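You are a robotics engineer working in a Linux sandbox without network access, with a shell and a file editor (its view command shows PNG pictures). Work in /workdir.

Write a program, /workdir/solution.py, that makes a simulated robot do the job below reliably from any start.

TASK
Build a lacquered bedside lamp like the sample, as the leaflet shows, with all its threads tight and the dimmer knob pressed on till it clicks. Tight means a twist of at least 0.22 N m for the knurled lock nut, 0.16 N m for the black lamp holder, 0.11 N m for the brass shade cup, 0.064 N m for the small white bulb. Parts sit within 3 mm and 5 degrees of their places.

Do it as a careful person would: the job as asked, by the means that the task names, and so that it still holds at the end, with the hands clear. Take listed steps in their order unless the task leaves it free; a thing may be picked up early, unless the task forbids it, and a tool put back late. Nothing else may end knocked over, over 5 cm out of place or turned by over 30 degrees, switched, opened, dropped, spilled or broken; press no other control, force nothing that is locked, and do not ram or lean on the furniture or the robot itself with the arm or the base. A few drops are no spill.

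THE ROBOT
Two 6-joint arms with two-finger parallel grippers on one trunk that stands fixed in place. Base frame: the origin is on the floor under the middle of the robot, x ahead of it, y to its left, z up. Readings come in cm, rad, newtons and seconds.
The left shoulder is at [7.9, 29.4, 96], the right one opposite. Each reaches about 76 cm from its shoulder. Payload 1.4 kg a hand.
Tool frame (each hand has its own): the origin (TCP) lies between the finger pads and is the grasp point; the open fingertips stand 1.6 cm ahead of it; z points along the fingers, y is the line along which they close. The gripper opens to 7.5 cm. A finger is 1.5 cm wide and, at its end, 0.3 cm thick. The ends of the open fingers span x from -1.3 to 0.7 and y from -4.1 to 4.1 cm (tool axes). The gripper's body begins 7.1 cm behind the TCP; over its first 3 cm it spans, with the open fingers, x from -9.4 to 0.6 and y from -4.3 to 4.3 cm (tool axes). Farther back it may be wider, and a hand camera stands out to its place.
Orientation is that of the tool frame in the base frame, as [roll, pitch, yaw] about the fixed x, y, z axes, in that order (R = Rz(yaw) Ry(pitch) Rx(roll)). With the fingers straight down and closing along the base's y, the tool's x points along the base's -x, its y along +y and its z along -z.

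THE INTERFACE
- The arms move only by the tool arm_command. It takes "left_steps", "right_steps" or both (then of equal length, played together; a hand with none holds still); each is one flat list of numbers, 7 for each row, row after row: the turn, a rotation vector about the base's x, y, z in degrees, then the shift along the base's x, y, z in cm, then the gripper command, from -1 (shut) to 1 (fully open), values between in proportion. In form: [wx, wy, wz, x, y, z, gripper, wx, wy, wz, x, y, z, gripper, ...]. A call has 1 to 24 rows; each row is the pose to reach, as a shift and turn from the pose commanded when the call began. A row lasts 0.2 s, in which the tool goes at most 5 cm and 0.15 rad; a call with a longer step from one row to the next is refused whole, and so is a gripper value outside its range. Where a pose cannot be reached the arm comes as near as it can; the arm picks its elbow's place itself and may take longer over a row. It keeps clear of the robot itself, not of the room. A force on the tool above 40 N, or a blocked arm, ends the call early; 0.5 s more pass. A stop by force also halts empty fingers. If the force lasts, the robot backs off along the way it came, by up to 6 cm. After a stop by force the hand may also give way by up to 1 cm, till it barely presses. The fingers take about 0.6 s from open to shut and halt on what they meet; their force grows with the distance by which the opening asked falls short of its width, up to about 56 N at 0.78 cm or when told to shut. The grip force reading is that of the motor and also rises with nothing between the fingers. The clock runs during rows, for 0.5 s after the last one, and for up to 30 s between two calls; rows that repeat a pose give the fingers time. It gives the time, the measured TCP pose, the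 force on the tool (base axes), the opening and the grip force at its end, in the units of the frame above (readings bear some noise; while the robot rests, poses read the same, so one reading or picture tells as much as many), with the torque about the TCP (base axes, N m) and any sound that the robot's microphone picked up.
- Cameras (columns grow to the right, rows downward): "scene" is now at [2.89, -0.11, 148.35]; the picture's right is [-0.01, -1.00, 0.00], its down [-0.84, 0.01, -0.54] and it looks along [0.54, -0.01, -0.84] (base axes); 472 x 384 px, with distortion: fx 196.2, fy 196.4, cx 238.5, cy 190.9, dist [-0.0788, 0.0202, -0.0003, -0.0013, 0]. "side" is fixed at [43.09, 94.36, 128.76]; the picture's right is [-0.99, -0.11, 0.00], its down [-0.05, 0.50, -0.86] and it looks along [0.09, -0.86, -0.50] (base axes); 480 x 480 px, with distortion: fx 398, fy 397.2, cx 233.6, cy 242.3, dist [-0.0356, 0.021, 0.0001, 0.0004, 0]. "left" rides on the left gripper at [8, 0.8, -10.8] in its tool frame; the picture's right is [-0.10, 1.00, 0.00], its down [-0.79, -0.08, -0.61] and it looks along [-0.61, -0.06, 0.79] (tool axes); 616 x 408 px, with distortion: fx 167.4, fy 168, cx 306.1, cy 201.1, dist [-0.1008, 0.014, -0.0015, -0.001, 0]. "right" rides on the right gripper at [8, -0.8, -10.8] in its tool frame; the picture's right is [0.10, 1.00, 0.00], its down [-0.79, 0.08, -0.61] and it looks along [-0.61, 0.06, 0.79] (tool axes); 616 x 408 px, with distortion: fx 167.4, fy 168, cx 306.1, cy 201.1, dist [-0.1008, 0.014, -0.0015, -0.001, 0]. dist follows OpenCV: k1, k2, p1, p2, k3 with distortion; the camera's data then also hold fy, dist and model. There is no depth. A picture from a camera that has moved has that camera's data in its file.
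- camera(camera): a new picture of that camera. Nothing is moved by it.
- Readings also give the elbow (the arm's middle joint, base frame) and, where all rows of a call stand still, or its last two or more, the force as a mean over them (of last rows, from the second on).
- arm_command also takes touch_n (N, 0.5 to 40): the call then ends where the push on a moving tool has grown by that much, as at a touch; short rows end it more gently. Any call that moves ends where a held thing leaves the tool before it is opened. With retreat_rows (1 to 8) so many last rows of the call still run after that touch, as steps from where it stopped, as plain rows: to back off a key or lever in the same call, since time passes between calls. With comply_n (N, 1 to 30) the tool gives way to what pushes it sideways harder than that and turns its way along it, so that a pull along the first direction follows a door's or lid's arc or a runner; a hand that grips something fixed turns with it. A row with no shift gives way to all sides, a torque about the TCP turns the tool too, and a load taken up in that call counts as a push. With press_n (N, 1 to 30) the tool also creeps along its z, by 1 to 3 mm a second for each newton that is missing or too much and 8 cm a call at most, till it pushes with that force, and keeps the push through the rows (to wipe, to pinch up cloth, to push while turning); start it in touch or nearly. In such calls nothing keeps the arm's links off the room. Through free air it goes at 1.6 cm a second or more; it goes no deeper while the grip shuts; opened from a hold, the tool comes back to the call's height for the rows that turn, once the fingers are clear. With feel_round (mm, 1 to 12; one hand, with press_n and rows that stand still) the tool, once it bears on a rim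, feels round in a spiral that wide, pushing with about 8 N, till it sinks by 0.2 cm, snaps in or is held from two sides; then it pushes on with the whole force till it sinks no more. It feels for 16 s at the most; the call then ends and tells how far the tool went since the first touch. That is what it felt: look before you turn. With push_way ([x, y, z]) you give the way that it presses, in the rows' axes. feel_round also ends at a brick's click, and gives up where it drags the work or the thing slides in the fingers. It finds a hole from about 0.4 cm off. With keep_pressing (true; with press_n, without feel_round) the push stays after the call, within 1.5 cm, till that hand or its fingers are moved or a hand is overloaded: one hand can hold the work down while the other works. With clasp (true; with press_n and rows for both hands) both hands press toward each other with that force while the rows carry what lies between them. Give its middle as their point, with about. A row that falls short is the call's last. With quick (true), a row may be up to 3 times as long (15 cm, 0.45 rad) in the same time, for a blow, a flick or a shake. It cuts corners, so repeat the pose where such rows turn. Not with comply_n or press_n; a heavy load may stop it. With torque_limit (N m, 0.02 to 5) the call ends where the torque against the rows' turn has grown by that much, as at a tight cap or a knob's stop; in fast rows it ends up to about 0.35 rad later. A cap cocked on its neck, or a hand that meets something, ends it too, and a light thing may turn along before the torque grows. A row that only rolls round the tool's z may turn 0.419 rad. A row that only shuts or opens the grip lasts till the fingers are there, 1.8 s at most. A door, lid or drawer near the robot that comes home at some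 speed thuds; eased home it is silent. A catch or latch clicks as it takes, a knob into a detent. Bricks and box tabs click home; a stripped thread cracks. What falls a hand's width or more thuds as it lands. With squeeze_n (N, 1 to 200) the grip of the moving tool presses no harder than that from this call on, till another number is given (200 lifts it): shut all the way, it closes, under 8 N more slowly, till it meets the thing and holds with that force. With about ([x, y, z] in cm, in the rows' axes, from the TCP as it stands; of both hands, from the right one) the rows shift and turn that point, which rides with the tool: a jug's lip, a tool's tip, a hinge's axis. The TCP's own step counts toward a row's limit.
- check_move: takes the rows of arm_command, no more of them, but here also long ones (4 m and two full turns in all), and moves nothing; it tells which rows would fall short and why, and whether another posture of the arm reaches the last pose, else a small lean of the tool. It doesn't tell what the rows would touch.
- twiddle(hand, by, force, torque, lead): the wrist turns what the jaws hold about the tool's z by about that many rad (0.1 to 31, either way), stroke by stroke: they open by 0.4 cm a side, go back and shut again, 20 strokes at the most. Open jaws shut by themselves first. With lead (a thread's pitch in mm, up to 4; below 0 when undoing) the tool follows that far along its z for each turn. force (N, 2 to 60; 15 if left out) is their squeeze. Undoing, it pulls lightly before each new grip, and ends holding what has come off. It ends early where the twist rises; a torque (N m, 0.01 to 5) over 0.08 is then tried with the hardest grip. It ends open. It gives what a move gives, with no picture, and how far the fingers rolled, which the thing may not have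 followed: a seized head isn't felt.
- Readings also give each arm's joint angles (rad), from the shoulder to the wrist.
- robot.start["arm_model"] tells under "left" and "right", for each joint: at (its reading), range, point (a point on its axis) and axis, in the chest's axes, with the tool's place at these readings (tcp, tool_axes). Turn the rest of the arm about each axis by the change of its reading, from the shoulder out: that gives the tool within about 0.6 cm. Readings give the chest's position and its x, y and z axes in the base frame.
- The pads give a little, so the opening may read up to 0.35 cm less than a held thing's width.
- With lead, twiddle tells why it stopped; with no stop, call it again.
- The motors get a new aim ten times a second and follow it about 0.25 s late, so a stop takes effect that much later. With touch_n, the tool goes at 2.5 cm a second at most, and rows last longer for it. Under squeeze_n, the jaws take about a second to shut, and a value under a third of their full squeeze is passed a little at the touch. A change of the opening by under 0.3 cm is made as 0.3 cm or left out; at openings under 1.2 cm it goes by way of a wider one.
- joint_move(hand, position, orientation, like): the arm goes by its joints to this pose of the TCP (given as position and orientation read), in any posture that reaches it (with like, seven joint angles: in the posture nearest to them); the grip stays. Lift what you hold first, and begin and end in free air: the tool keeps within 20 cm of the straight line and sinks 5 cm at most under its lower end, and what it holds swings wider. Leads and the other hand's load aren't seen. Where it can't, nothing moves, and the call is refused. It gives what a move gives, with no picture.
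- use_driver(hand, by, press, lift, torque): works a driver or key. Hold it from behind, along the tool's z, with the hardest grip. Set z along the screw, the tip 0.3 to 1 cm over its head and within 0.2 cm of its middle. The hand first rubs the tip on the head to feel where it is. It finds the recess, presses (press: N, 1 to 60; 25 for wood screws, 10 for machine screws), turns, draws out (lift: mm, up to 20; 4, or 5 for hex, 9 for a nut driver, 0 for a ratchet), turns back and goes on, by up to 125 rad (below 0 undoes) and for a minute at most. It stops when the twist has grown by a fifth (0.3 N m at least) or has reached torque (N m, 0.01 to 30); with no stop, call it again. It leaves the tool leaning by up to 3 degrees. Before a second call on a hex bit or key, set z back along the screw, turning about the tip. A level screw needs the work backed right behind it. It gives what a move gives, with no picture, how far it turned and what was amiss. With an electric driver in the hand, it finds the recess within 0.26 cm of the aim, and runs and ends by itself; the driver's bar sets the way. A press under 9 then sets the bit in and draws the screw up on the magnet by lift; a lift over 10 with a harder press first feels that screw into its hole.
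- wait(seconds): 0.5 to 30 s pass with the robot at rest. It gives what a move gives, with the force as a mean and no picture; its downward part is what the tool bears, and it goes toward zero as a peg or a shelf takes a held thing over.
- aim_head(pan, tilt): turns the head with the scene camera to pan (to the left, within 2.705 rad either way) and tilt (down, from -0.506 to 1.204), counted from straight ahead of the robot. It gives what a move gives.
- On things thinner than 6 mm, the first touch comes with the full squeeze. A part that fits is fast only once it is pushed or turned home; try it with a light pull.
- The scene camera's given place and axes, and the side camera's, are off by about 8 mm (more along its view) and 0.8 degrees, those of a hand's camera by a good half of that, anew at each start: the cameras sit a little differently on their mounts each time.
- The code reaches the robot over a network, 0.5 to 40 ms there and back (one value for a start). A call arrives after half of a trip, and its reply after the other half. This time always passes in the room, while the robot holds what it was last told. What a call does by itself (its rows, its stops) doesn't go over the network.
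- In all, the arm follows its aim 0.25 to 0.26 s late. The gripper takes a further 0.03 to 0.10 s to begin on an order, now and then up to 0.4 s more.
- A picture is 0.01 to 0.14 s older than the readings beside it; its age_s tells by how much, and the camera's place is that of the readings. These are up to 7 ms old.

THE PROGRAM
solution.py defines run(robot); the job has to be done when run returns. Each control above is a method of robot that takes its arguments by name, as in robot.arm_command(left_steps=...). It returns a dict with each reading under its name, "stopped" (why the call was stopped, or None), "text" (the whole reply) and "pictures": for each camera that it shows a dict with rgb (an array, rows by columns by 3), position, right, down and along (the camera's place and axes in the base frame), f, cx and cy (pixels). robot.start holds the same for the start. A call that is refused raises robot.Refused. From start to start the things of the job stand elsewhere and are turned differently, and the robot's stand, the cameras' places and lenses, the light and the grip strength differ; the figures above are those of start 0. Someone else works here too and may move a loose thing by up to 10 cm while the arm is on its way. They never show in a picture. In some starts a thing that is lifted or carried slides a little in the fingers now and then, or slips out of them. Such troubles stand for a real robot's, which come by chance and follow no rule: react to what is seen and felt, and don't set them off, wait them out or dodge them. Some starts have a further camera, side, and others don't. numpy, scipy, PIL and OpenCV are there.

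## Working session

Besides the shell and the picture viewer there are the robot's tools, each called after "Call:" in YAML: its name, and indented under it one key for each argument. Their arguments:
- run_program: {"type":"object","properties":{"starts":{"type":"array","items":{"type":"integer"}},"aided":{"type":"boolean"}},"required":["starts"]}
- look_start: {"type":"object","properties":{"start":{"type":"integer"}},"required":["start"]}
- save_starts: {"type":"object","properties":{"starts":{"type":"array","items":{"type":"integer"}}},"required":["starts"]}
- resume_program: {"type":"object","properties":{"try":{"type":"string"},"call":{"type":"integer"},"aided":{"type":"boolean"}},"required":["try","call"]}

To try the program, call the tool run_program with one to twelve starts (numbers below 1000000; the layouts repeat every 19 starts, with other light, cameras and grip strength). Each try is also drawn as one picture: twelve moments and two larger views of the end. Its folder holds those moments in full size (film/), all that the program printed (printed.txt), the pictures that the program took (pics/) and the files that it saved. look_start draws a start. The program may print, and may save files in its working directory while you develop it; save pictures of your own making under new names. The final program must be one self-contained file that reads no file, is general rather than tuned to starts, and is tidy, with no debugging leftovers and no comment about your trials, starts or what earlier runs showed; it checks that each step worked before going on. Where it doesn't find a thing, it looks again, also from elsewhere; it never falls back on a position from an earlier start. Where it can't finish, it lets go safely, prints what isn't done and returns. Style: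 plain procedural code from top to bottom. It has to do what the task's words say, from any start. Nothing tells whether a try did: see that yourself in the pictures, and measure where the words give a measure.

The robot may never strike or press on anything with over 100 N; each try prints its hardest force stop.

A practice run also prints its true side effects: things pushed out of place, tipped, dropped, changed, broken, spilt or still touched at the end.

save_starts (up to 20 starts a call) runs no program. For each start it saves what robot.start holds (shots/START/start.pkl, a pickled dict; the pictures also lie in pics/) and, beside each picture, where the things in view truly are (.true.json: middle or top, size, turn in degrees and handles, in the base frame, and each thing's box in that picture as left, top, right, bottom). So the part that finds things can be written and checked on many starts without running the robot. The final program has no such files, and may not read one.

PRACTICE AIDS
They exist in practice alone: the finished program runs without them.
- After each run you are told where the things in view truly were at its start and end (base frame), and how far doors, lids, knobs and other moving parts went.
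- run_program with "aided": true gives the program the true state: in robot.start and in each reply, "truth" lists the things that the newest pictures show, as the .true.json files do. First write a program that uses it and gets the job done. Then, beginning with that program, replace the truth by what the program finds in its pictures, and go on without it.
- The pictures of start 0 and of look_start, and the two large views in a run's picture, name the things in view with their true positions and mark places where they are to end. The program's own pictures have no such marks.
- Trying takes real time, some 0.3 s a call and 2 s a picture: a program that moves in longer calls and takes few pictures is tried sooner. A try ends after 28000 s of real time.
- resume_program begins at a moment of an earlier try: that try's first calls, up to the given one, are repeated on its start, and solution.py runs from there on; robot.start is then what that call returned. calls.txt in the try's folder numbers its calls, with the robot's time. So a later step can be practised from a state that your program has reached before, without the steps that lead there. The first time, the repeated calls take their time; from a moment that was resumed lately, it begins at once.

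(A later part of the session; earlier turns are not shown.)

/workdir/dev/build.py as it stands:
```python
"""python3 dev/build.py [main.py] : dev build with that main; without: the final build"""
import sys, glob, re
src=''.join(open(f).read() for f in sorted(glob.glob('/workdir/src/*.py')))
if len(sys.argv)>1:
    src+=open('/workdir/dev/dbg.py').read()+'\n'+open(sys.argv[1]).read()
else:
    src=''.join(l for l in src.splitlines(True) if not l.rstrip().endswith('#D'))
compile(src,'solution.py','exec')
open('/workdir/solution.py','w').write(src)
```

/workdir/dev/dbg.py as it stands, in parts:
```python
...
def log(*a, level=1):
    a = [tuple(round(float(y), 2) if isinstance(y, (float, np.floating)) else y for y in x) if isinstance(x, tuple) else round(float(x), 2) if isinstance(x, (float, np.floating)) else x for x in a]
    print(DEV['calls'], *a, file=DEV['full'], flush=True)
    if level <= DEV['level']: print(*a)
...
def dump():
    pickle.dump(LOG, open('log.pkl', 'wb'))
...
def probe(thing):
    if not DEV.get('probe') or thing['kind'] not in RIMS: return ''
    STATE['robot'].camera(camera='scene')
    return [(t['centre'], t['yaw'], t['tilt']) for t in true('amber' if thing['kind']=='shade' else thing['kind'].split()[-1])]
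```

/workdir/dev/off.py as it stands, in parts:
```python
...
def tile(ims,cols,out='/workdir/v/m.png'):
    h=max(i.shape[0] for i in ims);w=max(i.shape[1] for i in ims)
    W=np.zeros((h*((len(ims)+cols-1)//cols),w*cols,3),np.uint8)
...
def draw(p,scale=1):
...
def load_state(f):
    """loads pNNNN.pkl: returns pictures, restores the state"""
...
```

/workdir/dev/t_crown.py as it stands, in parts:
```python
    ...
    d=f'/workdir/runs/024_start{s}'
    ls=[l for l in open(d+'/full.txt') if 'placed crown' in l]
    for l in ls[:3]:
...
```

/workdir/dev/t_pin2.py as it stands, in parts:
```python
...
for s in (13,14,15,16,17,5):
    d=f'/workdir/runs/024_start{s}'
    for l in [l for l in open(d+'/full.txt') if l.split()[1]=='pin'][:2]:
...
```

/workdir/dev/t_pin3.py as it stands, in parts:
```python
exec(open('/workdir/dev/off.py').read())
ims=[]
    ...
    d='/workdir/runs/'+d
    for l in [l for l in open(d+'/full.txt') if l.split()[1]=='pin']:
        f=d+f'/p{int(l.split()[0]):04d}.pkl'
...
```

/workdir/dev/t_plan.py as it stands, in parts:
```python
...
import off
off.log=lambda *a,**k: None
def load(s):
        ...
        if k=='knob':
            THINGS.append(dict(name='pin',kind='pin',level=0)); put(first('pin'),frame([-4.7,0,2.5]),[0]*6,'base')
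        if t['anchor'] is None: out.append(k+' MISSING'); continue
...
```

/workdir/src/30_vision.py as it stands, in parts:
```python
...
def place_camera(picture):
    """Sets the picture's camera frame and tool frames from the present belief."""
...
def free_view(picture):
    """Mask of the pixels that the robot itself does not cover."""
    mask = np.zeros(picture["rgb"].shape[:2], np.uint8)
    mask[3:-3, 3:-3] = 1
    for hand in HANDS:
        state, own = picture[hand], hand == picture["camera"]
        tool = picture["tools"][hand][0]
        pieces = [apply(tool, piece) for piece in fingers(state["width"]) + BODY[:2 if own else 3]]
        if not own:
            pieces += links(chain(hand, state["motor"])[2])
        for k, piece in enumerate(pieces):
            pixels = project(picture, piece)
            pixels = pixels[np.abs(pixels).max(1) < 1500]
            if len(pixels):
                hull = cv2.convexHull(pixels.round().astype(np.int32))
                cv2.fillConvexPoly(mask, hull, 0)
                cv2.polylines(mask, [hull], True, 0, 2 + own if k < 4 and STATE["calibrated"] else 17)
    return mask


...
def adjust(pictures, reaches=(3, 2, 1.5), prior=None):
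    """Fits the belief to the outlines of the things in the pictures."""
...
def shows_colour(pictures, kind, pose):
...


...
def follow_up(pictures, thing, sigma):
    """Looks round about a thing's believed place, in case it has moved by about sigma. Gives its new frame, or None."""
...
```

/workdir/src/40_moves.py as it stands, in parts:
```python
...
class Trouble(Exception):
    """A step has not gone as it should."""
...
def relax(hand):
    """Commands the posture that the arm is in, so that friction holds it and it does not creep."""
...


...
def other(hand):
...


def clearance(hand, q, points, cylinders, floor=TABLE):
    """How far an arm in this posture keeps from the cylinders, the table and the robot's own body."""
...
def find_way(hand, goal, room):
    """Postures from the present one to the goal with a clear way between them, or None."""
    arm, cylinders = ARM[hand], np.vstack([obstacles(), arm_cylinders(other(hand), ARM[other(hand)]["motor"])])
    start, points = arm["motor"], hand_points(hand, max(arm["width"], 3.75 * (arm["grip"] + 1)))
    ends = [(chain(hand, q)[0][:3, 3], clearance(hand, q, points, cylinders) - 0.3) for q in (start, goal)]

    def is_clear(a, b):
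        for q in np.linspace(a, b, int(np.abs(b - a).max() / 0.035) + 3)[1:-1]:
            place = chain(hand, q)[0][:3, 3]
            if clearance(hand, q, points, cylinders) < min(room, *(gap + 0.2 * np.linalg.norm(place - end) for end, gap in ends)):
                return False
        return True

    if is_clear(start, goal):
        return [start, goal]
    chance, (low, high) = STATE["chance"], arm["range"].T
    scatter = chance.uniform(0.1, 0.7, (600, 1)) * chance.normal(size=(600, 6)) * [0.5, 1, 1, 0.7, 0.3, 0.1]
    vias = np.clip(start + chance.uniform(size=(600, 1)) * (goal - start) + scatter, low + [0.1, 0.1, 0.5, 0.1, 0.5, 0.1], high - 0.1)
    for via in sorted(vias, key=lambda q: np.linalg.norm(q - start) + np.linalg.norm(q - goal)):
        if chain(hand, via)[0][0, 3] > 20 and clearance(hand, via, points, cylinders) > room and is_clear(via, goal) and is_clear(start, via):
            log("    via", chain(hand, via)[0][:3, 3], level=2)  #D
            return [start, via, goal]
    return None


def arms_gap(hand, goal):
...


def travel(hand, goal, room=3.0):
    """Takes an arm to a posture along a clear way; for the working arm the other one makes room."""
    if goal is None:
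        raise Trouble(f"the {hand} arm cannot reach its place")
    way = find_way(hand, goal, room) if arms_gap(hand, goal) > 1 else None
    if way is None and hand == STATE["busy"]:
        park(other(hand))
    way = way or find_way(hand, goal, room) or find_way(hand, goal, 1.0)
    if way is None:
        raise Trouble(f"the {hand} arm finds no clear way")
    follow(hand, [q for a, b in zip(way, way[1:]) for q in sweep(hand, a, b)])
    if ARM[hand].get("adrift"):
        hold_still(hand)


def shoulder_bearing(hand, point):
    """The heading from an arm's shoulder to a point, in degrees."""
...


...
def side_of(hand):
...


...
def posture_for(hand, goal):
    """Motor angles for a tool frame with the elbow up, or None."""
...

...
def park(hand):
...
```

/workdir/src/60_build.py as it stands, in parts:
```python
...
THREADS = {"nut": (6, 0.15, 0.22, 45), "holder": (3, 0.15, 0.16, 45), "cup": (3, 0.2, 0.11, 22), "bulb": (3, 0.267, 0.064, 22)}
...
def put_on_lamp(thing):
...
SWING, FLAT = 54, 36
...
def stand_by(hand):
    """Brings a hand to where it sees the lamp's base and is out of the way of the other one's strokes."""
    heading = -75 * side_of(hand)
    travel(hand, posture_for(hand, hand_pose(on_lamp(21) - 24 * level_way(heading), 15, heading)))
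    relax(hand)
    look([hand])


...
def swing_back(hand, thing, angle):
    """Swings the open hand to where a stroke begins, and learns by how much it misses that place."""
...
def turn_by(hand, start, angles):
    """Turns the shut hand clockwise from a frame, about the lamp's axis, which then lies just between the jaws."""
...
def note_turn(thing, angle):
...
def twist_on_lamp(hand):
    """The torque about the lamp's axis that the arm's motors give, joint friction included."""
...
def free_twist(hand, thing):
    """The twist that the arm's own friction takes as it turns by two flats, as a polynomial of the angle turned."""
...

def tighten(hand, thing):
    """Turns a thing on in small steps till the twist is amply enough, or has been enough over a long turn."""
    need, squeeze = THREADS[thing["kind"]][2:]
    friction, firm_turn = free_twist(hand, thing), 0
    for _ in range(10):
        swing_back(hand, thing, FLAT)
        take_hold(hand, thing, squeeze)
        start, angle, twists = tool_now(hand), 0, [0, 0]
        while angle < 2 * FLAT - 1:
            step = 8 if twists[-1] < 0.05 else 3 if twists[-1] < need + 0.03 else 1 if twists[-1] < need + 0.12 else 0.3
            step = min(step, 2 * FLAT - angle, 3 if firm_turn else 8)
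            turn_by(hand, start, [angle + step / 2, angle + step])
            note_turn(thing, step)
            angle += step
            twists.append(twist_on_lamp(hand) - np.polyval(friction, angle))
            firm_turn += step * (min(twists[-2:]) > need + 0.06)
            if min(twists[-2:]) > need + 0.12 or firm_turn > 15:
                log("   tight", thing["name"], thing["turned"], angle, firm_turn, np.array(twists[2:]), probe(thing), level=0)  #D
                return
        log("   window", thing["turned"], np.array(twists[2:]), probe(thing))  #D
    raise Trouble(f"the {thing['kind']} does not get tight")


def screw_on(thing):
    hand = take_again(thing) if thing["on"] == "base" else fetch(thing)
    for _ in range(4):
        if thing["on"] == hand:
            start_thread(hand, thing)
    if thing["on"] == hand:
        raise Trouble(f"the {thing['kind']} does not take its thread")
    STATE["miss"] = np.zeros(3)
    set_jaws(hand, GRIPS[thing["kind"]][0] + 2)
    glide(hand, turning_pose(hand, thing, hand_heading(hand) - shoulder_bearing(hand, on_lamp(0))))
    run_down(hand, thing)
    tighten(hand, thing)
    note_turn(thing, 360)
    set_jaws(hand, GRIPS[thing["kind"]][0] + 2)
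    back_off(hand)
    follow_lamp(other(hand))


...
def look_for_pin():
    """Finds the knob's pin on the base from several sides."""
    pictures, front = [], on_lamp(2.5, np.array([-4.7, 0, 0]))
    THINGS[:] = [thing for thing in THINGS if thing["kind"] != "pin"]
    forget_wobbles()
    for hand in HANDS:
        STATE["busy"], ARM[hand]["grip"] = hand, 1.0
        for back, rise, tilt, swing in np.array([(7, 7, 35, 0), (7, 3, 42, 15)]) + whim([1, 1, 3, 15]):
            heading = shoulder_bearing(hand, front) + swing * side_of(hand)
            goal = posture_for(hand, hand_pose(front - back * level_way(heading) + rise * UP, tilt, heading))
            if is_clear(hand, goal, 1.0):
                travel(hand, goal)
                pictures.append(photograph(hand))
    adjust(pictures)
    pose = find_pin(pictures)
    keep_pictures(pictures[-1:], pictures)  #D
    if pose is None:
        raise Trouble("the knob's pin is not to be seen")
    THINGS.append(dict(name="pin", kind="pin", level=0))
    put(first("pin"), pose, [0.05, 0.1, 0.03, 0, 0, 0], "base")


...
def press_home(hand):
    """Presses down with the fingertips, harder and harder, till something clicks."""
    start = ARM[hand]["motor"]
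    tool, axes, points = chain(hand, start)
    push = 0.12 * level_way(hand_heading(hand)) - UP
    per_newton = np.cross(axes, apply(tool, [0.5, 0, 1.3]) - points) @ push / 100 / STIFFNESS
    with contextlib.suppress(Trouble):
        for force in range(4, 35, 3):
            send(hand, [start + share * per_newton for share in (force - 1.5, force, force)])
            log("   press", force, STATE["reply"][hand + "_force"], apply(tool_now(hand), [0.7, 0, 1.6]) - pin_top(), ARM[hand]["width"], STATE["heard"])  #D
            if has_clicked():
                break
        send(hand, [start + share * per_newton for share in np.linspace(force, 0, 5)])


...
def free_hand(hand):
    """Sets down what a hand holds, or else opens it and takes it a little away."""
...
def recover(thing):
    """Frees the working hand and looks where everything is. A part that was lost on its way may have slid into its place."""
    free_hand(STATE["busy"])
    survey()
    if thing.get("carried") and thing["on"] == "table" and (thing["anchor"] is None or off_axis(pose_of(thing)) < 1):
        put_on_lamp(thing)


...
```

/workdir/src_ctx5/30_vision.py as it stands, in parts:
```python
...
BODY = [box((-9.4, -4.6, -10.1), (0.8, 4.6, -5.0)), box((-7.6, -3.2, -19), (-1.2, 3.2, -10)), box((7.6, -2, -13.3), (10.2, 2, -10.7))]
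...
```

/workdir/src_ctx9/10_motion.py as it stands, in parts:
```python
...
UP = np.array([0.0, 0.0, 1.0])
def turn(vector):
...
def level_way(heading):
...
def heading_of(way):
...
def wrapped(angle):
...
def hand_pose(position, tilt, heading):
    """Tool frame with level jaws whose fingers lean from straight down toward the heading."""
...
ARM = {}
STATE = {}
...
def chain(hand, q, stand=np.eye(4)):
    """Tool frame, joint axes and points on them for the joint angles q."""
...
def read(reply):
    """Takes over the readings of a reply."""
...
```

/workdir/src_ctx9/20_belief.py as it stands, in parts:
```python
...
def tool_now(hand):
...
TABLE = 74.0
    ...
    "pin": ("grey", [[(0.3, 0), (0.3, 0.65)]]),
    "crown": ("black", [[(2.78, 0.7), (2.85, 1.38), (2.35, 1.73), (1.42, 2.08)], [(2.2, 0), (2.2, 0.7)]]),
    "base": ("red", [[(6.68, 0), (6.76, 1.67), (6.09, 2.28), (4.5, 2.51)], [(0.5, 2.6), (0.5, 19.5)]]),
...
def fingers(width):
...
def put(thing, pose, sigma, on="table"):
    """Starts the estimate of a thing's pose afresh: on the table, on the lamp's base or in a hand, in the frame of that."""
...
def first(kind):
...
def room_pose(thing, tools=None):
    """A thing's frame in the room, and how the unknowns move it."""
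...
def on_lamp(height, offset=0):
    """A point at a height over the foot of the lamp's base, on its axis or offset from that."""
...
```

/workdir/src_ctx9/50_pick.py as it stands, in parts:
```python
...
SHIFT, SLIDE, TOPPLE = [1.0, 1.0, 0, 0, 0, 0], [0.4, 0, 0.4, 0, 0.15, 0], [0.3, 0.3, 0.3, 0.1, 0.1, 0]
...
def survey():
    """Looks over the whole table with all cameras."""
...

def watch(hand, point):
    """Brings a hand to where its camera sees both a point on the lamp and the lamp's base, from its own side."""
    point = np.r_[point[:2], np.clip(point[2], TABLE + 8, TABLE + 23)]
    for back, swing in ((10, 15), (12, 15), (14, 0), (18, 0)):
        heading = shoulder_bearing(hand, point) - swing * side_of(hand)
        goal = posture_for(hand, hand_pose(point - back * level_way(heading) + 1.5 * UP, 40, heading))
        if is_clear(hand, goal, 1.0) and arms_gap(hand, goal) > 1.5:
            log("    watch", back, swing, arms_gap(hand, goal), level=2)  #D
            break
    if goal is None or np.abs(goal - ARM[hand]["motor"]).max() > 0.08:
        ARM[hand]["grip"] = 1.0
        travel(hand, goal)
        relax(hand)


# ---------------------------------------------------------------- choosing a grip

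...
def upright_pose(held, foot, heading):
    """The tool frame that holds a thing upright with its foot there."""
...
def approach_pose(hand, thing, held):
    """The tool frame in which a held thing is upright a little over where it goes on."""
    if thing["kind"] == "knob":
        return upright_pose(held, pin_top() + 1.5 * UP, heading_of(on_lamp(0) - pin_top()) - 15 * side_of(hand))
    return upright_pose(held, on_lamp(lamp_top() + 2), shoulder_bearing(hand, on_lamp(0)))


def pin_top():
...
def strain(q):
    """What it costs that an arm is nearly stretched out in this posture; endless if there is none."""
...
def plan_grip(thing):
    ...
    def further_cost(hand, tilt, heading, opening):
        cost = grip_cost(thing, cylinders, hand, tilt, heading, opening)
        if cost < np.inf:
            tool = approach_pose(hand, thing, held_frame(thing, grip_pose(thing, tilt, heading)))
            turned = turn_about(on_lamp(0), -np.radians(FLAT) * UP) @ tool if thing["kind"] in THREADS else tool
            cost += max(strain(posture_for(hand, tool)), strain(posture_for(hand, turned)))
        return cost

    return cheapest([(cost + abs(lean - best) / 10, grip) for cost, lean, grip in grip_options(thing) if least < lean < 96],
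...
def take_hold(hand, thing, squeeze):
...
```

```bash
cd /workdir && python3 - <<'E'
def sub(f,a,b):
    s=open(f).read(); assert s.count(a)==1,(f,a,s.count(a))
    open(f,'w').write(s.replace(a,b))
sub('src/30_vision.py','fingers(state["width"]) + BODY[:2 if own else 3]]','fingers(state["width"]) + ([BODY[0] - 1.5 * UP, BODY[1]] if own else BODY)]')
E
cat > dev/t_crown2.py <<'E'
exec(open('/workdir/dev/off.py').read())
ims=[]
for s,ks in ((13,[0]),(14,[0,1]),(16,[0]),(18,[0,1]),(5,[0,1])):
    d=f'/workdir/runs/024_start{s}'
    ls=[l for l in open(d+'/full.txt') if 'placed crown' in l]
    for k in ks:
        l=ls[k]
        c=int(l.split()[0])
        fs=sorted(glob.glob(d+'/p*.pkl')); f=[x for x in fs if int(x[-8:-4])<=c][-1]
        pics=load_state(f)
        t=first('crown'); put_on_lamp(t)
        for p in pics: place_camera(p); p['free']=free_view(p)
        adjust(pics)
        print(s,c,end=' ')
        r=follow_up(pics,t,TOPPLE)
        print('     ',[p['match'].get(t['name']) for p in pics],[round(shows_colour([p],'crown',room_pose(t)[0]),2) for p in pics], l[l.find("[{"):][:100])
        for p in pics:
            im=draw(p,1).copy(); f=p['free'][::-1,::-1]
            im[cv2.Canny(f*255,50,150)>0]=(255,0,0); ims.append(im[:,150:470])
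tile(ims,6)
E
python3 dev/t_crown2.py
```

```text
13 1136     follow crown 15 0.304981418769041 0.35473295570244084 [-0.127  0.029  0.992  0.008 -0.107 -0.21 ]
      [(np.float64(0.3126616101759632), 18), (np.float64(0.5713147981799367), 20)] [np.float64(0.59), np.float64(0.74)] [{'centre': [53.7, 3.9, 102.5], 'yaw': -130.0, 'tilt': 0, 'foot_top_z': [101.5, 103.6]}]

14 1468     follow crown 15 0.30777051962545304 0.2884354335029262 [ 0.021  0.001  1.    -0.081  0.017 -0.027]
      [(np.float64(0.4360797882004549), 20), (np.float64(0.39295477250185495), 19)] [np.float64(0.71), np.float64(0.42)] [{'centre': [45.6, 13.6, 102.5], 'yaw': 156.0, 'tilt': 0, 'foot_top_z': [101.5, 103.6]}]

14 1745     follow crown 15 0.2885446049043839 0.28233836548556784 [ 0.036 -0.003  0.999 -0.044  0.007 -0.014]
      [(np.float64(0.43107393179494835), 20), (np.float64(0.3346024303513392), 20)] [np.float64(0.71), np.float64(0.37)] [{'centre': [45.7, 13.6, 102.5], 'yaw': 157.0, 'tilt': 0, 'foot_top_z': [101.5, 103.6]}]

16 1162     follow crown 15 0.4032429461456836 0.4234512200621292 [-0.024 -0.025  0.999 -0.016 -0.033  0.006]
      [(np.float64(0.41422837879979035), 20), (np.float64(0.6539402441069637), 20)] [np.float64(0.69), np.float64(0.87)] [{'centre': [48.9, 0.9, 102.5], 'yaw': 117.0, 'tilt': 0, 'foot_top_z': [101.5, 103.6]}]

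18 1094     follow crown 15 0.3811225721837727 0.35543906246424267 [ 0.026  0.01   1.    -0.068 -0.046  0.001]
      [(np.float64(0.4006444008098299), 20), (np.float64(0.48320777399113074), 20)] [np.float64(0.69), np.float64(0.73)] [{'centre': [50.0, 10.9, 102.5], 'yaw': 77.0, 'tilt': 0, 'foot_top_z': [101.5, 103.6]}]

18 1239     follow crown 15 0.3017356155293445 0.3067162810862693 [ 0.025  0.03   0.999  0.089  0.106 -0.04 ]
      [(np.float64(0.25211117977900444), 20), (np.float64(0.5441070419035361), 17)] [np.float64(0.74), np.float64(0.35)] [{'centre': [50.2, 11.0, 102.5], 'yaw': 79.0, 'tilt': 0, 'foot_top_z': [101.5, 103.6]}]

5 1171     follow crown 15 0.370884039765746 0.37850036264801895 [-0.053 -0.02   0.998 -0.04  -0.068 -0.008]
      [(np.float64(0.2397995056160816), 8), (np.float64(0.6530396093674968), 20)] [np.float64(0.46), np.float64(0.92)] [{'centre': [54.5, -4.6, 102.5], 'yaw': 64.0, 'tilt': 0, 'foot_top_z': [101.5, 103.6]}]

5 1209     follow crown 15 0.3011101205259513 0.20923708708364158 [ 0.044  0.135  0.99   0.086 -0.235 -0.322]
      [(np.float64(0.5160143630065214), 21), None] [np.float64(0.63), 0.0] [{'centre': [54.5, -4.6, 102.5], 'yaw': 64.0, 'tilt': 0, 'foot_top_z': [101.5, 103.6]}]
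```

View /workdir/v/m.png

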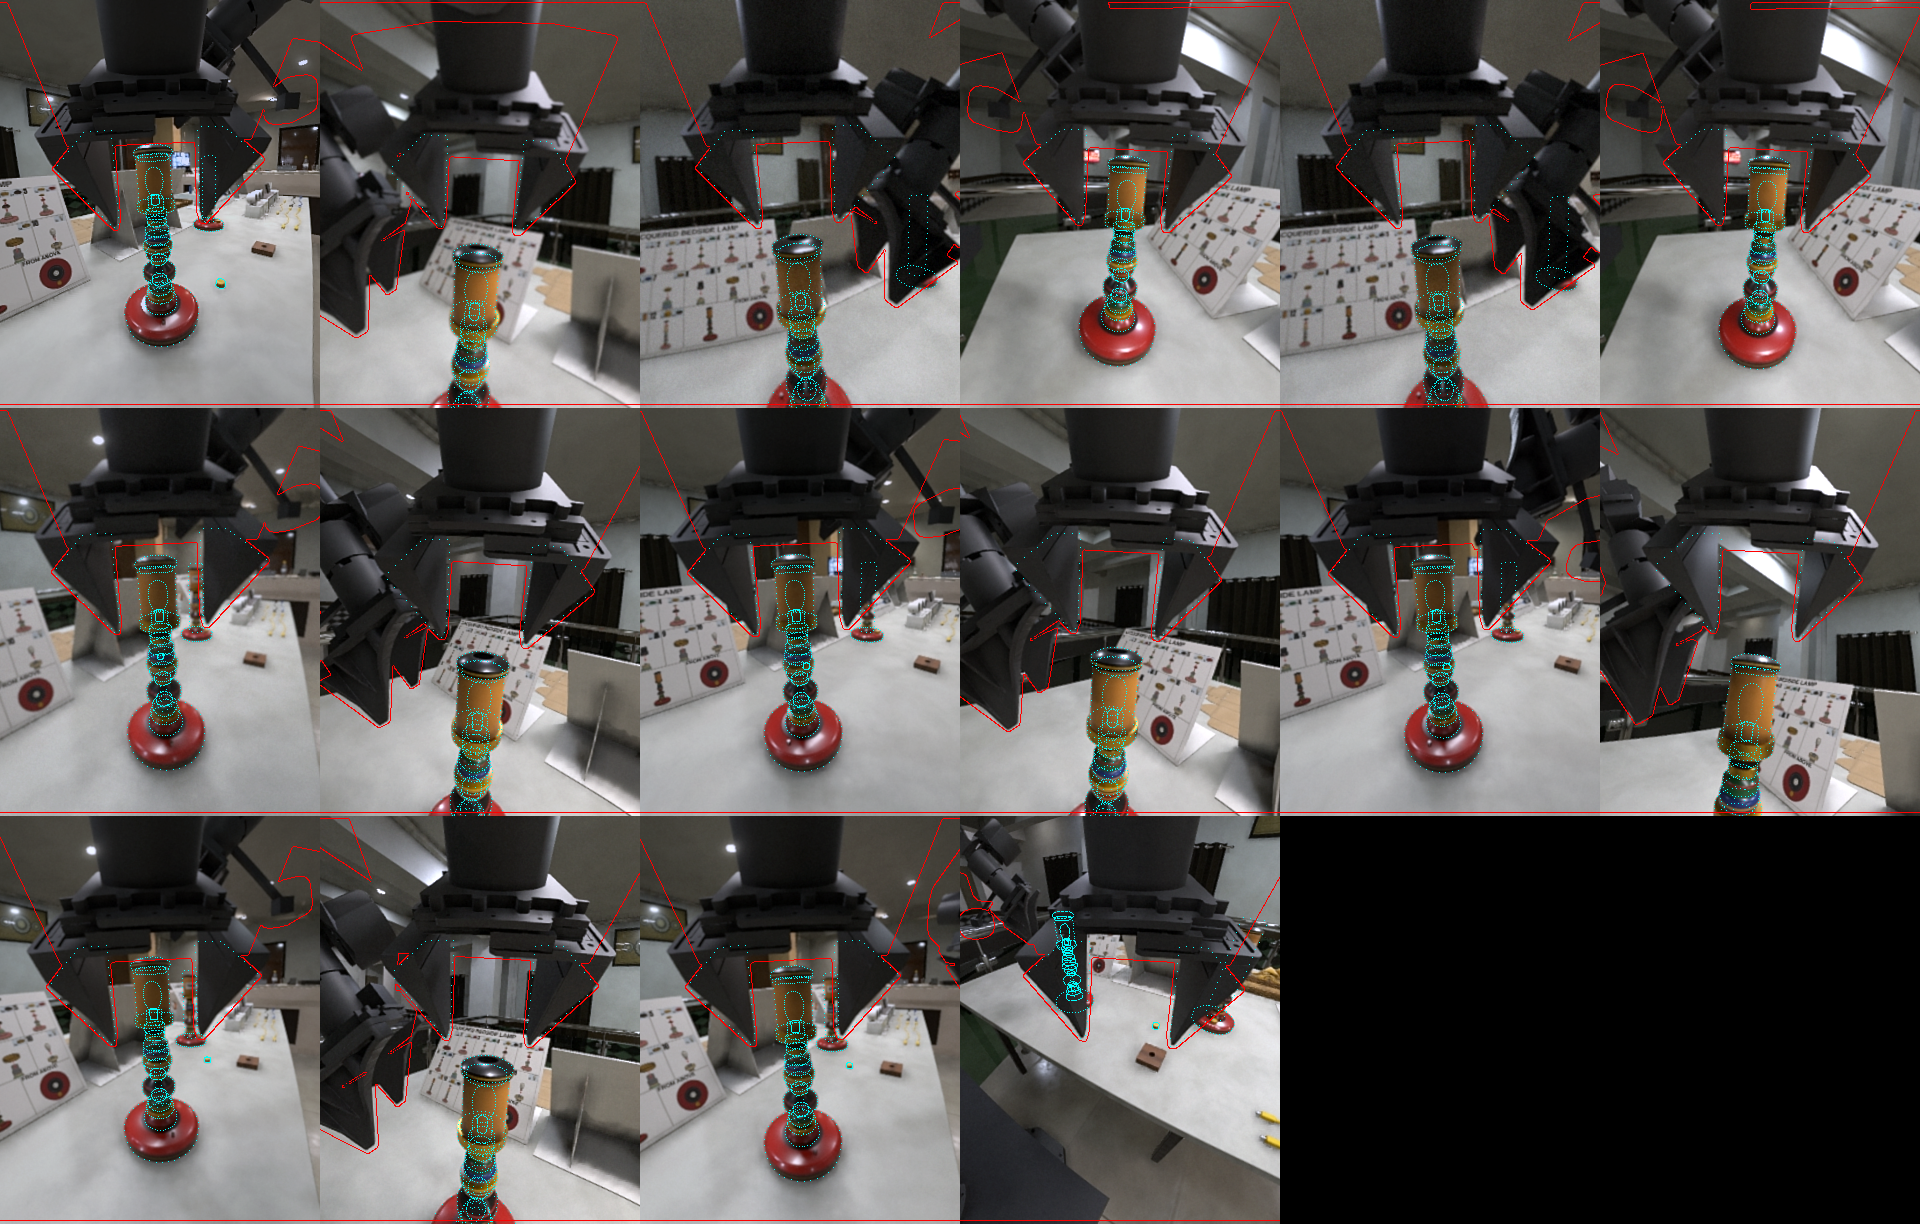

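```bash
cd /workdir && python3 - <<'E'
def sub(f,a,b):
    s=open(f).read(); assert s.count(a)==1,(f,a,s.count(a))
    open(f,'w').write(s.replace(a,b))
sub('src/20_belief.py','[(2.78, 0.7), (2.85, 1.38), (2.35, 1.73), (1.42, 2.08)]','[(2.82, 0.7), (2.89, 1.38), (2.37, 1.73), (1.42, 2.08)]')
M='src/40_moves.py'
sub(M,'def is_clear(a, b):','def is_open(a, b):')
sub(M,'    if is_clear(start, goal):','    if is_open(start, goal):')
sub(M,'''        if chain(hand, via)[0][0, 3] > 20 and clearance(hand, via, points, cylinders) > room and is_clear(via, goal) and is_clear(start, via):
''','''        x, _, z = chain(hand, via)[0][:3, 3]
        if x > 20 and z < 125 and clearance(hand, via, points, cylinders) > room and is_open(via, goal) and is_open(start, via):
''')
sub(M,'''    way = way or find_way(hand, goal, room) or find_way(hand, goal, 1.0)
''','''    if way is None and arms_gap(hand, goal) > 1:
        way = find_way(hand, goal, room) or find_way(hand, goal, 1.0)
''')
P='src/50_pick.py'
s=open(P).read(); a=s.index('def watch(hand, point):'); b=s.index('# ---------------------------------------------------------------- choosing a grip')
open(P,'w').write(s[:a]+'''def watch(hand, point):
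    """Brings a hand to where its camera sees both a point on the lamp and the lamp's base, as near as there is room for it."""
    point = np.r_[point[:2], np.clip(point[2], TABLE + 8, TABLE + 25)]
    for back, swing in ((10, 15), (12, 15), (14, 25), (14, 0), (18, 35), (18, 0), (24, 45)):
        heading = shoulder_bearing(hand, point) - swing * side_of(hand)
        goal = posture_for(hand, hand_pose(point - back * level_way(heading) + 1.5 * UP, 40, heading))
        if is_clear(hand, goal, 1.0) and arms_gap(hand, goal) > 1.5:
            log("    watch", back, swing, arms_gap(hand, goal), level=2)  #D
            if np.abs(goal - ARM[hand]["motor"]).max() > 0.08:
                ARM[hand]["grip"] = 1.0
                travel(hand, goal)
                relax(hand)
            return


'''+s[b:])
sub(P,'''        return upright_pose(held, pin_top() + 1.5 * UP, heading_of(on_lamp(0) - pin_top()) - 15 * side_of(hand))
''','''        inward = heading_of(on_lamp(0) - pin_top())
        return upright_pose(held, pin_top() + 1.5 * UP, np.clip(shoulder_bearing(hand, pin_top()), inward - 30, inward + 30))
''')
sub(P,'''            cost += max(strain(posture_for(hand, tool)), strain(posture_for(hand, turned)))
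''','''            cost += max(strain(posture_for(hand, tool)), strain(posture_for(hand, turned)))
            cost += abs(wrapped(heading_of(tool[:3, 1]) - 90 - shoulder_bearing(hand, tool[:3, 3]))) / 15
''')
B='src/60_build.py'
s=open(B).read(); a=s.index('def tighten(hand, thing):'); b=s.index('def screw_on(thing):')
open(B,'w').write(s[:a]+'''def tighten(hand, thing):
    """Turns a thing on in small steps till the twist is amply enough, or has been enough over a long turn."""
    need, squeeze = THREADS[thing["kind"]][2:]
    friction, firm_turn = free_twist(hand, thing), 0
    for _ in range(10):
        swing_back(hand, thing, FLAT)
        take_hold(hand, thing, squeeze)
        start, angle, readings = tool_now(hand), 0, [0]
        while angle < 2 * FLAT:
            step = 3 if readings[-1] > 0.05 or firm_turn or angle % 6 else 6
            turn_by(hand, start, [angle + step / 2, angle + step])
            note_turn(thing, step)
            angle += step
            readings.append(twist_on_lamp(hand) - np.polyval(friction, angle))
            firm_turn += step * (min(readings[-2:]) > need + 0.06)
            if min(readings[-2:]) > need + 0.12 or firm_turn > 15:
                log("   tight", thing["name"], thing["turned"], angle, firm_turn, np.array(readings[1:]), probe(thing), level=0)  #D
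                return
        log("   window", thing["turned"], np.array(readings[1:]), probe(thing))  #D
    raise Trouble(f"the {thing['kind']} does not get tight")


'''+s[b:])
sub(B,'''    heading = -75 * side_of(hand)
    travel(hand, posture_for(hand, hand_pose(on_lamp(21) - 24 * level_way(heading), 15, heading)))
    relax(hand)
''','''    for angle, tilt in ((75, 15), (68, 25), (60, 35), (50, 35)):
        heading = -angle * side_of(hand)
        goal = posture_for(hand, hand_pose(on_lamp(21) - 24 * level_way(heading), tilt, heading))
        if is_clear(hand, goal, 1.0):
            break
    travel(hand, goal)
    relax(hand)
''')
sub(B,'''    free_hand(STATE["busy"])
    survey()
''','''    with contextlib.suppress(Trouble):
        park(other(STATE["busy"]))
    free_hand(STATE["busy"])
    survey()
''')
sub(B,'put(first("pin"), pose, [0.05, 0.1, 0.03, 0, 0, 0], "base")','put(first("pin"), pose, [0.07, 0.07, 0.03, 0, 0, 0], "base")')
E
python3 dev/names.py; sed -i "s/frame(\[-4.7,0,2.5\])/frame(4.7*level_way(PIN)+2.5*UP)/; s/^off.log=/PIN=float(__import__('os').environ.get('PIN',165))\noff.log=/" dev/t_plan.py; ls runs/024_start1[3-8]/p00[0-4]*.pkl | head -20
```

```text
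shadow x in project
shadow y in project
unused local tool in free_view
unused local joint in links
shadow x in links
shadow y in links
shadow z in links
unused local hue in colour_masks
unused local coloured in colour_masks
shadow colour in find_spots
unused local spot in align
shadow other in align
shadow run in outline
shadow reach in find_edges
shadow reach in measure
shadow reach in compare
shadow reach in trust
shadow reach in adjust
shadow colour in colour_share
unused local distance in hiding
unused local lowest in hiding
shadow colour in hiding
shadow reach in fit_outline
shadow reach in genexpr
shadow colour in colour_votes
unused local flat in find_fallen
unused local free in find_fallen
unused local floor in find_fallen
shadow other in genexpr
unused local known in first_sight
shadow a in sweep
unused local shift in glide
unused local twist in glide
unused local command in sink
unused local middle in wiggle
shadow a in spread
shadow is_clear in find_way
shadow a in is_clear
shadow a in travel
shadow x in side_pose
shadow y in side_pose
shadow z in side_pose
unused local cost in grip_options
unused local width in grip_options
unused local lean in grip_options
unused local least in plan_grip
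unused local best in plan_grip
unused local cylinders in free_spots
shadow x in free_spots
shadow y in free_spots
unused local axis in turn_by
shadow twists in run_down
shadow twists in free_twist
shadow twists in tighten
unused local per_newton in press_home
shadow a in log
shadow x in log
shadow y in genexpr
unused local start in W
unused local Refused in W
unused local __getattr__ in W
shadow run in restore
shadow a in restore
shadow y in run
shadow z in run
unused local z in run
unused local k in run
shadow x in run
shadow x in query
unused ['HALF', 'dump', 'glob', 'half_width', 'os', 'restore', 'run']
ARGS is_clear 1137
ARGS is_clear 1143
ARGS is_clear 1143
runs/024_start13/p0031.pkl
runs/024_start13/p0034.pkl
runs/024_start13/p0036.pkl
runs/024_start13/p0044.pkl
runs/024_start14/p0032.pkl
runs/024_start14/p0035.pkl
runs/024_start14/p0037.pkl
runs/024_start14/p0043.pkl
runs/024_start15/p0031.pkl
runs/024_start15/p0033.pkl
runs/024_start15/p0035.pkl
runs/024_start15/p0041.pkl
runs/024_start15/p0048.pkl
runs/024_start16/p0031.pkl
runs/024_start16/p0034.pkl
runs/024_start16/p0036.pkl
runs/024_start16/p0042.pkl
runs/024_start17/p0031.pkl
runs/024_start17/p0034.pkl
runs/024_start17/p0036.pkl
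```

```bash
cd /workdir && python3 dev/build.py && python3 dev/names.py | grep -v "unused local"; (python3 dev/t_plan.py 0 1 2 3 4 5 6 7 8 9 > /tmp/a.txt &  python3 dev/t_plan.py 10 11 12 runs/../runs/024_start13/ckX 2>/dev/null > /tmp/b.txt; wait); cat /tmp/a.txt /tmp/b.txt | cut -c1-900; ls runs/024_start1[3-8]/ck* | awk -F/ '!s[$2]++'
```

```text
shadow x in project
shadow y in project
shadow x in links
shadow y in links
shadow z in links
shadow colour in find_spots
shadow other in align
shadow run in outline
shadow reach in find_edges
shadow reach in measure
shadow reach in compare
shadow reach in trust
shadow reach in adjust
shadow colour in colour_share
shadow colour in hiding
shadow reach in fit_outline
shadow reach in genexpr
shadow colour in colour_votes
shadow other in genexpr
shadow a in sweep
shadow a in spread
shadow x in find_way
shadow z in find_way
shadow a in is_open
shadow a in travel
shadow x in side_pose
shadow y in side_pose
shadow z in side_pose
shadow x in free_spots
shadow y in free_spots
shadow twists in run_down
shadow twists in free_twist
unused ['half_width', 'run']
0 [55.  4.] cone:l42/0 disc:l42/0 gree:l42/0 spac:l42/0 vase:l42/0 spac:l42/0 red :l42/0 disc:l42/0 blue:l42/0 neck:l44/0 nut:l42/0 hold:r50/0 cup:r52/0 bulb:r-14/-12 shad:r54/0 crow:r52/0 knob:l50/0 c1.3 2 1
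1 [55. -0.] cone:l42/0 disc:l42/0 gree:l42/0 spac:l42/0 vase:[SHIFT vase l56/-12 [70. -0.]->[45.  33.  74.1] z1.00]l42/0 spac:l42/0 red :l42/0 disc:l42/0 blue:l42/0 neck:r42/0 nut:l44/0 hold:r48/-7 cup:r50/0 bulb:[SHIFT bulb r6/-19 [ 52. -37.]->[ 39.1 -12.3  75.4] z0.00]r-14/60 shad:r52/0 crow:l48/0 knob:r50/0 c0.9 3 2
2 [50. -0.] cone:l42/0 disc:l42/24 gree:l42/0 spac:l42/0 vase:l42/0 spac:l42/0 red :l38/0 disc:l42/0 blue:l42/0 neck:r42/0 nut:r42/0 hold:r42/0 cup:r42/0 bulb:[SHIFT bulb r2/15 [ 36. -25.]->[ 45.6 -15.7  75.4] z0.00]r2/-60(3.2) shad:r52/0 crow:r48/0 knob:r50/0 c0.9 2 1
3 [49. -0.] cone:r42/0 disc:l42/0 gree:l42/0 spac:l42/-12 vase:l42/0 spac:l42/0 red :l42/0 disc:l42/0 blue:l42/36 neck:r34/0 nut:r42/60 hold:r42/0 cup:r42/-24 bulb:r-14/-120(4.1) shad:r52/0 crow:r48/0 knob:l50/0 c1.1 1 0
4 [54.  0.] cone:l42/0 disc:l42/0 gree:l42/0 spac:l42/0 vase:l42/0 spac:l42/0 red :l42/0 disc:r42/0 blue:l42/0 neck:l52/-12 nut:r42/0 hold:r44/-24n cup:r48/0 bulb:r-14/-88 shad:r52/0 crow:r48/0 knob:r50/0 c0.9 2 1
5 [53. -5.] cone:l42/0 disc:l42/0 gree:l42/0 spac:l42/0 vase:l42/36 spac:l42/0 red :l42/0 disc:l42/0 blue:l42/0 neck:r42/-36 nut:r46/0(3.8) hold:l46/0 cup:r42/12 bulb:r-14/-115(3.0) shad:r52/0 crow:r48/0 knob:r50/-12 c0.9 2 1
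6 [44.  5.] cone:l42/-24 disc:l42/-48 gree:l42/0 spac:l42/24 vase:l42/0 spac:l42/0 red :l42/0 disc:l42/-84 blue:l42/0 neck:l42/-12 nut:r42/0 hold:r42/12 cup:r42/0 bulb:r-10/108(3.6) shad:r52/48 crow:r48/12 knob:l50/0 c1.1 2 1
7 [49.  5.] cone:l42/0 disc:l42/0 gree:l42/0 spac:l42/36 vase:l42/0 spac:l42/0 red :l42/0 disc:l42/-48 blue:l42/0 neck:l42/0 nut:r42/0 hold:r42/0 cup:l42/0 bulb:[SHIFT bulb r2/-20 [ 39. -20.]->[ 41.3 -38.8  75.4] z0.00]r-14/-60 shad:r52/0 crow:l48/0 knob:r50/-24(2.8) c0.9 2 1
8 [44.  5.] cone:l42/0 disc:l42/-12 gree:l42/0 spac:l42/48 vase:l42/0 spac:l42/-22 red :l42/0 disc:l42/0 blue:l42/0 neck:l42/0 nut:r42/24 hold:r42/0 cup:r42/36 bulb:[SHIFT bulb r-10/0 [ 28. -21.]->[ 41.6 -18.3  75.4] z0.00]r-14/60 shad:r52/0 crow:l48/0 knob:r50/0(2.5) c0.9 3 2
9 [49.  5.] cone:l42/0 disc:l42/-31 gree:l42/0 spac:l42/0 vase:l42/0 spac:l42/0 red :l42/0 disc:l42/0 blue:l42/0 neck:r42/-60 nut:l42/0 hold:r42/0 cup:r44/12 bulb:[SHIFT bulb r54/48 [65. -8.]->[ 46.  -38.8  75.4] z0.00]r-14/-90 shad:r52/0 crow:r48/0 knob:l50/0 c1.2 4 3
10 [49.  0.] cone:l42/0 disc:l42/0 gree:l42/0 spac:l42/-48 vase:l42/0 spac:l42/-12 red :l42/0 disc:l42/48 blue:l42/0 neck:r42/0 nut:r42/0 hold:r42/0 cup:r42/0 bulb:[SHIFT bulb r18/0 [ 41. -26.]->[ 47.1 -45.2  75.4] z0.00]r-14/90 shad:r52/0 crow:r48/0 knob:l50/0 c1.1 2 0
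11 [49.  5.] cone:l42/0 disc:l42/0 gree:l42/0 spac:l42/0 vase:l42/0 spac:l42/-24 red :l42/0 disc:l42/0 blue:l42/0 neck:r42/0 nut:r42/0 hold:r42/0 cup:l42/0 bulb:r-10/-14 shad:r52/0 crow:r48/-12 knob:l50/0 c1.2 1 0
12 [49. -1.] cone:l42/-12 disc:l42/0 gree:l42/48 spac:l42/0 vase:l42/0 spac:l42/0 red :l42/0 disc:l42/0 blue:l42/-36 neck:r34/0 nut:r42/0 hold:r42/-12 cup:l42/0 bulb:[SHIFT bulb r2/-37 [ 49. -17.]->[ 41.6 -18.3  75.4] z0.00]r2/60(3.5) shad:r52/0 crow:r48/0 knob:r50/0 c0.9 3 1
runs/024_start13/ck100.pkl
runs/024_start14/ck1181.pkl
runs/024_start15/ck1023.pkl
runs/024_start16/ck101.pkl
runs/024_start17/ck1019.pkl
runs/024_start18/ck1031.pkl
```

```bash
cd /workdir && python3 - <<'E'
import pickle,glob
for s in range(13,19):
    f=sorted(glob.glob(f'runs/024_start{s}/p00*.pkl'))[0]
    pics,a,b,t,st=pickle.load(open(f,'rb'))
    pickle.dump((a,b,t,st),open(f'dev/st{s}.pkl','wb'))
E
python3 dev/t_plan.py 13 14 15 16 17 18 | cut -c1-900; for p in 140 180; do PIN=$p python3 dev/t_plan.py $(seq 0 18) | sed 's/ cone:.*knob:/ /' | cut -c1-200 > /tmp/p$p.txt & done; wait; paste /tmp/p140.txt /tmp/p180.txt
```

```text
13 [55.  1.] cone:l42/0 disc:l42/0 gree:l42/0 spac:l42/0 vase:l42/0 spac:l42/0 red :l42/0 disc:l42/0 blue:l42/0 neck:r42/0 nut:r46/-72 hold:r46/0 cup:r50/0 bulb:r-14/-2 shad:r52/0 crow:r50/0 knob:l50/0 c1.1 3 2
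14 [43.  5.] cone:l42/-24 disc:l38/0 gree:l42/-12 spac:l38/0 vase:l42/84n(4.1) spac:l42/0 red :l42/36 disc:l42/0 blue:l42/0 neck:r42/48 nut:r42/24 hold:r42/0 cup:r42/0 bulb:r-14/-87 shad:r52/0 crow:r48/0 knob:l50/-24 c1.1 4 2
15 [55. 10.] cone:l42/-12 disc:l42/0 gree:l42/0 spac:l42/0 vase:l42/0 spac:l42/0 red :l42/0 disc:l42/0 blue:l42/0 neck:l42/0 nut:l50/0l !gap2.4,14.7,11.7,el1.44 hold:l42/0l !gap2.4,14.7,12.3,el1.43r !gap6.5,14.7,12.6,el0.59 cup:[SHIFT cup r18/0 [ 39. -34.]->[39.  -9.  74.1] z1.00]l42/0l !gap2.5,13.9,13.7,el1.39r !gap6.6,13.9,14.0,el0.48 bulb:[SHIFT bulb r22/-14 [49. -1.]->[ 36.2 -10.8  75.4] z-0.00]r-14/0l !gap2.5,13.9,17.2,el1.29r UNREACH shad:l54/-24 crow:l48/-24 knob:NONE[70.  3.] 9 6
16 [49.  0.] cone:l42/36 disc:l42/0 gree:l42/0 spac:l42/0 vase:l42/0 spac:l42/0 red :l42/36 disc:l42/0 blue:l42/0 neck:r42/48 nut:r42/0 hold:r42/0 cup:r42/0 bulb:r-14/81n(2.9) shad:r52/0 crow:r48/0 knob:r50/0 c0.8 2 1
17 [50. -9.] cone:l42/0 disc:l42/0 gree:r42/0 spac:r42/12 vase:l42/0 spac:l42/36 red :l42/0 disc:l42/0 blue:l42/0 neck:l42/0 nut:r42/36 hold:r42/0 cup:r42/0 bulb:r-10/-26 shad:r52/0 crow:r48/0 knob:r50/-48 c0.9 1 1
18 [49.  5.] cone:l42/0 disc:l42/0 gree:l42/-36 spac:l42/0 vase:l42/12 spac:l42/0 red :l42/0 disc:l42/36 blue:l42/0 neck:l42/0 nut:l42/0 hold:r42/0 cup:l42/0 bulb:[SHIFT bulb r10/28 [ 55. -30.]->[ 42.7 -41.4  75.4] z0.00]r-14/60 shade MISSING crow:r48/0 knob:r50/0 c0.9 2 1
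0 [55.  4.] l50/0 c1.3 2 1	0 [55.  4.] l50/0 c0.9 2 1
1 [55. -0.] r50/0(3.4) c1.0 4 2	1 [55. -0.] r50/0 c0.9 3 2
2 [50. -0.] r50/0(3.3) c1.0 3 2	2 [50. -0.] r50/0 c0.9 1 0
3 [49. -0.] l50/0 c1.5 1 0	3 [49. -0.] l50/0 c0.9 2 0
4 [54.  0.] r50/0(3.1) c1.0 3 2	4 [54.  0.] r50/0 c0.8 2 1
5 [53. -5.] r50/-12(3.2) c1.0 3 2	5 [53. -5.] r50/-12 c0.9 2 1
6 [44.  5.] l50/0 c1.5 2 1	6 [44.  5.] r50/0 c0.9 2 1
7 [49.  5.] r50/-24(4.5) c1.0 3 2	7 [49.  5.] r50/-24 c0.9 1 0
8 [44.  5.] r50/0(4.2) c1.0 4 3	8 [44.  5.] r50/0 c0.9 2 1
9 [49.  5.] l50/0 c1.4 4 3	9 [49.  5.] l50/0 c0.9 4 3
10 [49.  0.] l50/0 c1.5 2 0	10 [49.  0.] r50/0 c0.8 1 0
11 [49.  5.] l50/0 c1.3 1 0	11 [49.  5.] l50/0 c0.8 1 0
12 [49. -1.] r50/0(3.3) c1.0 4 2	12 [49. -1.] r50/0 c0.9 2 1
13 [55.  1.] l50/0 c1.3 3 2	13 [55.  1.] r50/0 c0.9 3 2
14 [43.  5.] l50/-24 c1.5 4 2	14 [43.  5.] l50/-24(2.9) c0.9 4 2
15 [55. 10.] NONE[70.  3.] 10 6	15 [55. 10.] NONE[70.  3.] 9 6
16 [49.  0.] r50/0(3.4) c1.0 3 2	16 [49.  0.] r50/0 c0.8 1 0
17 [50. -9.] r50/-48(4.0) c0.9 2 1	17 [50. -9.] r50/-48 c0.9 1 0
18 [49.  5.] r50/0(3.6) c1.0 3 2	18 [49.  5.] r50/0 c0.8 1 0
```

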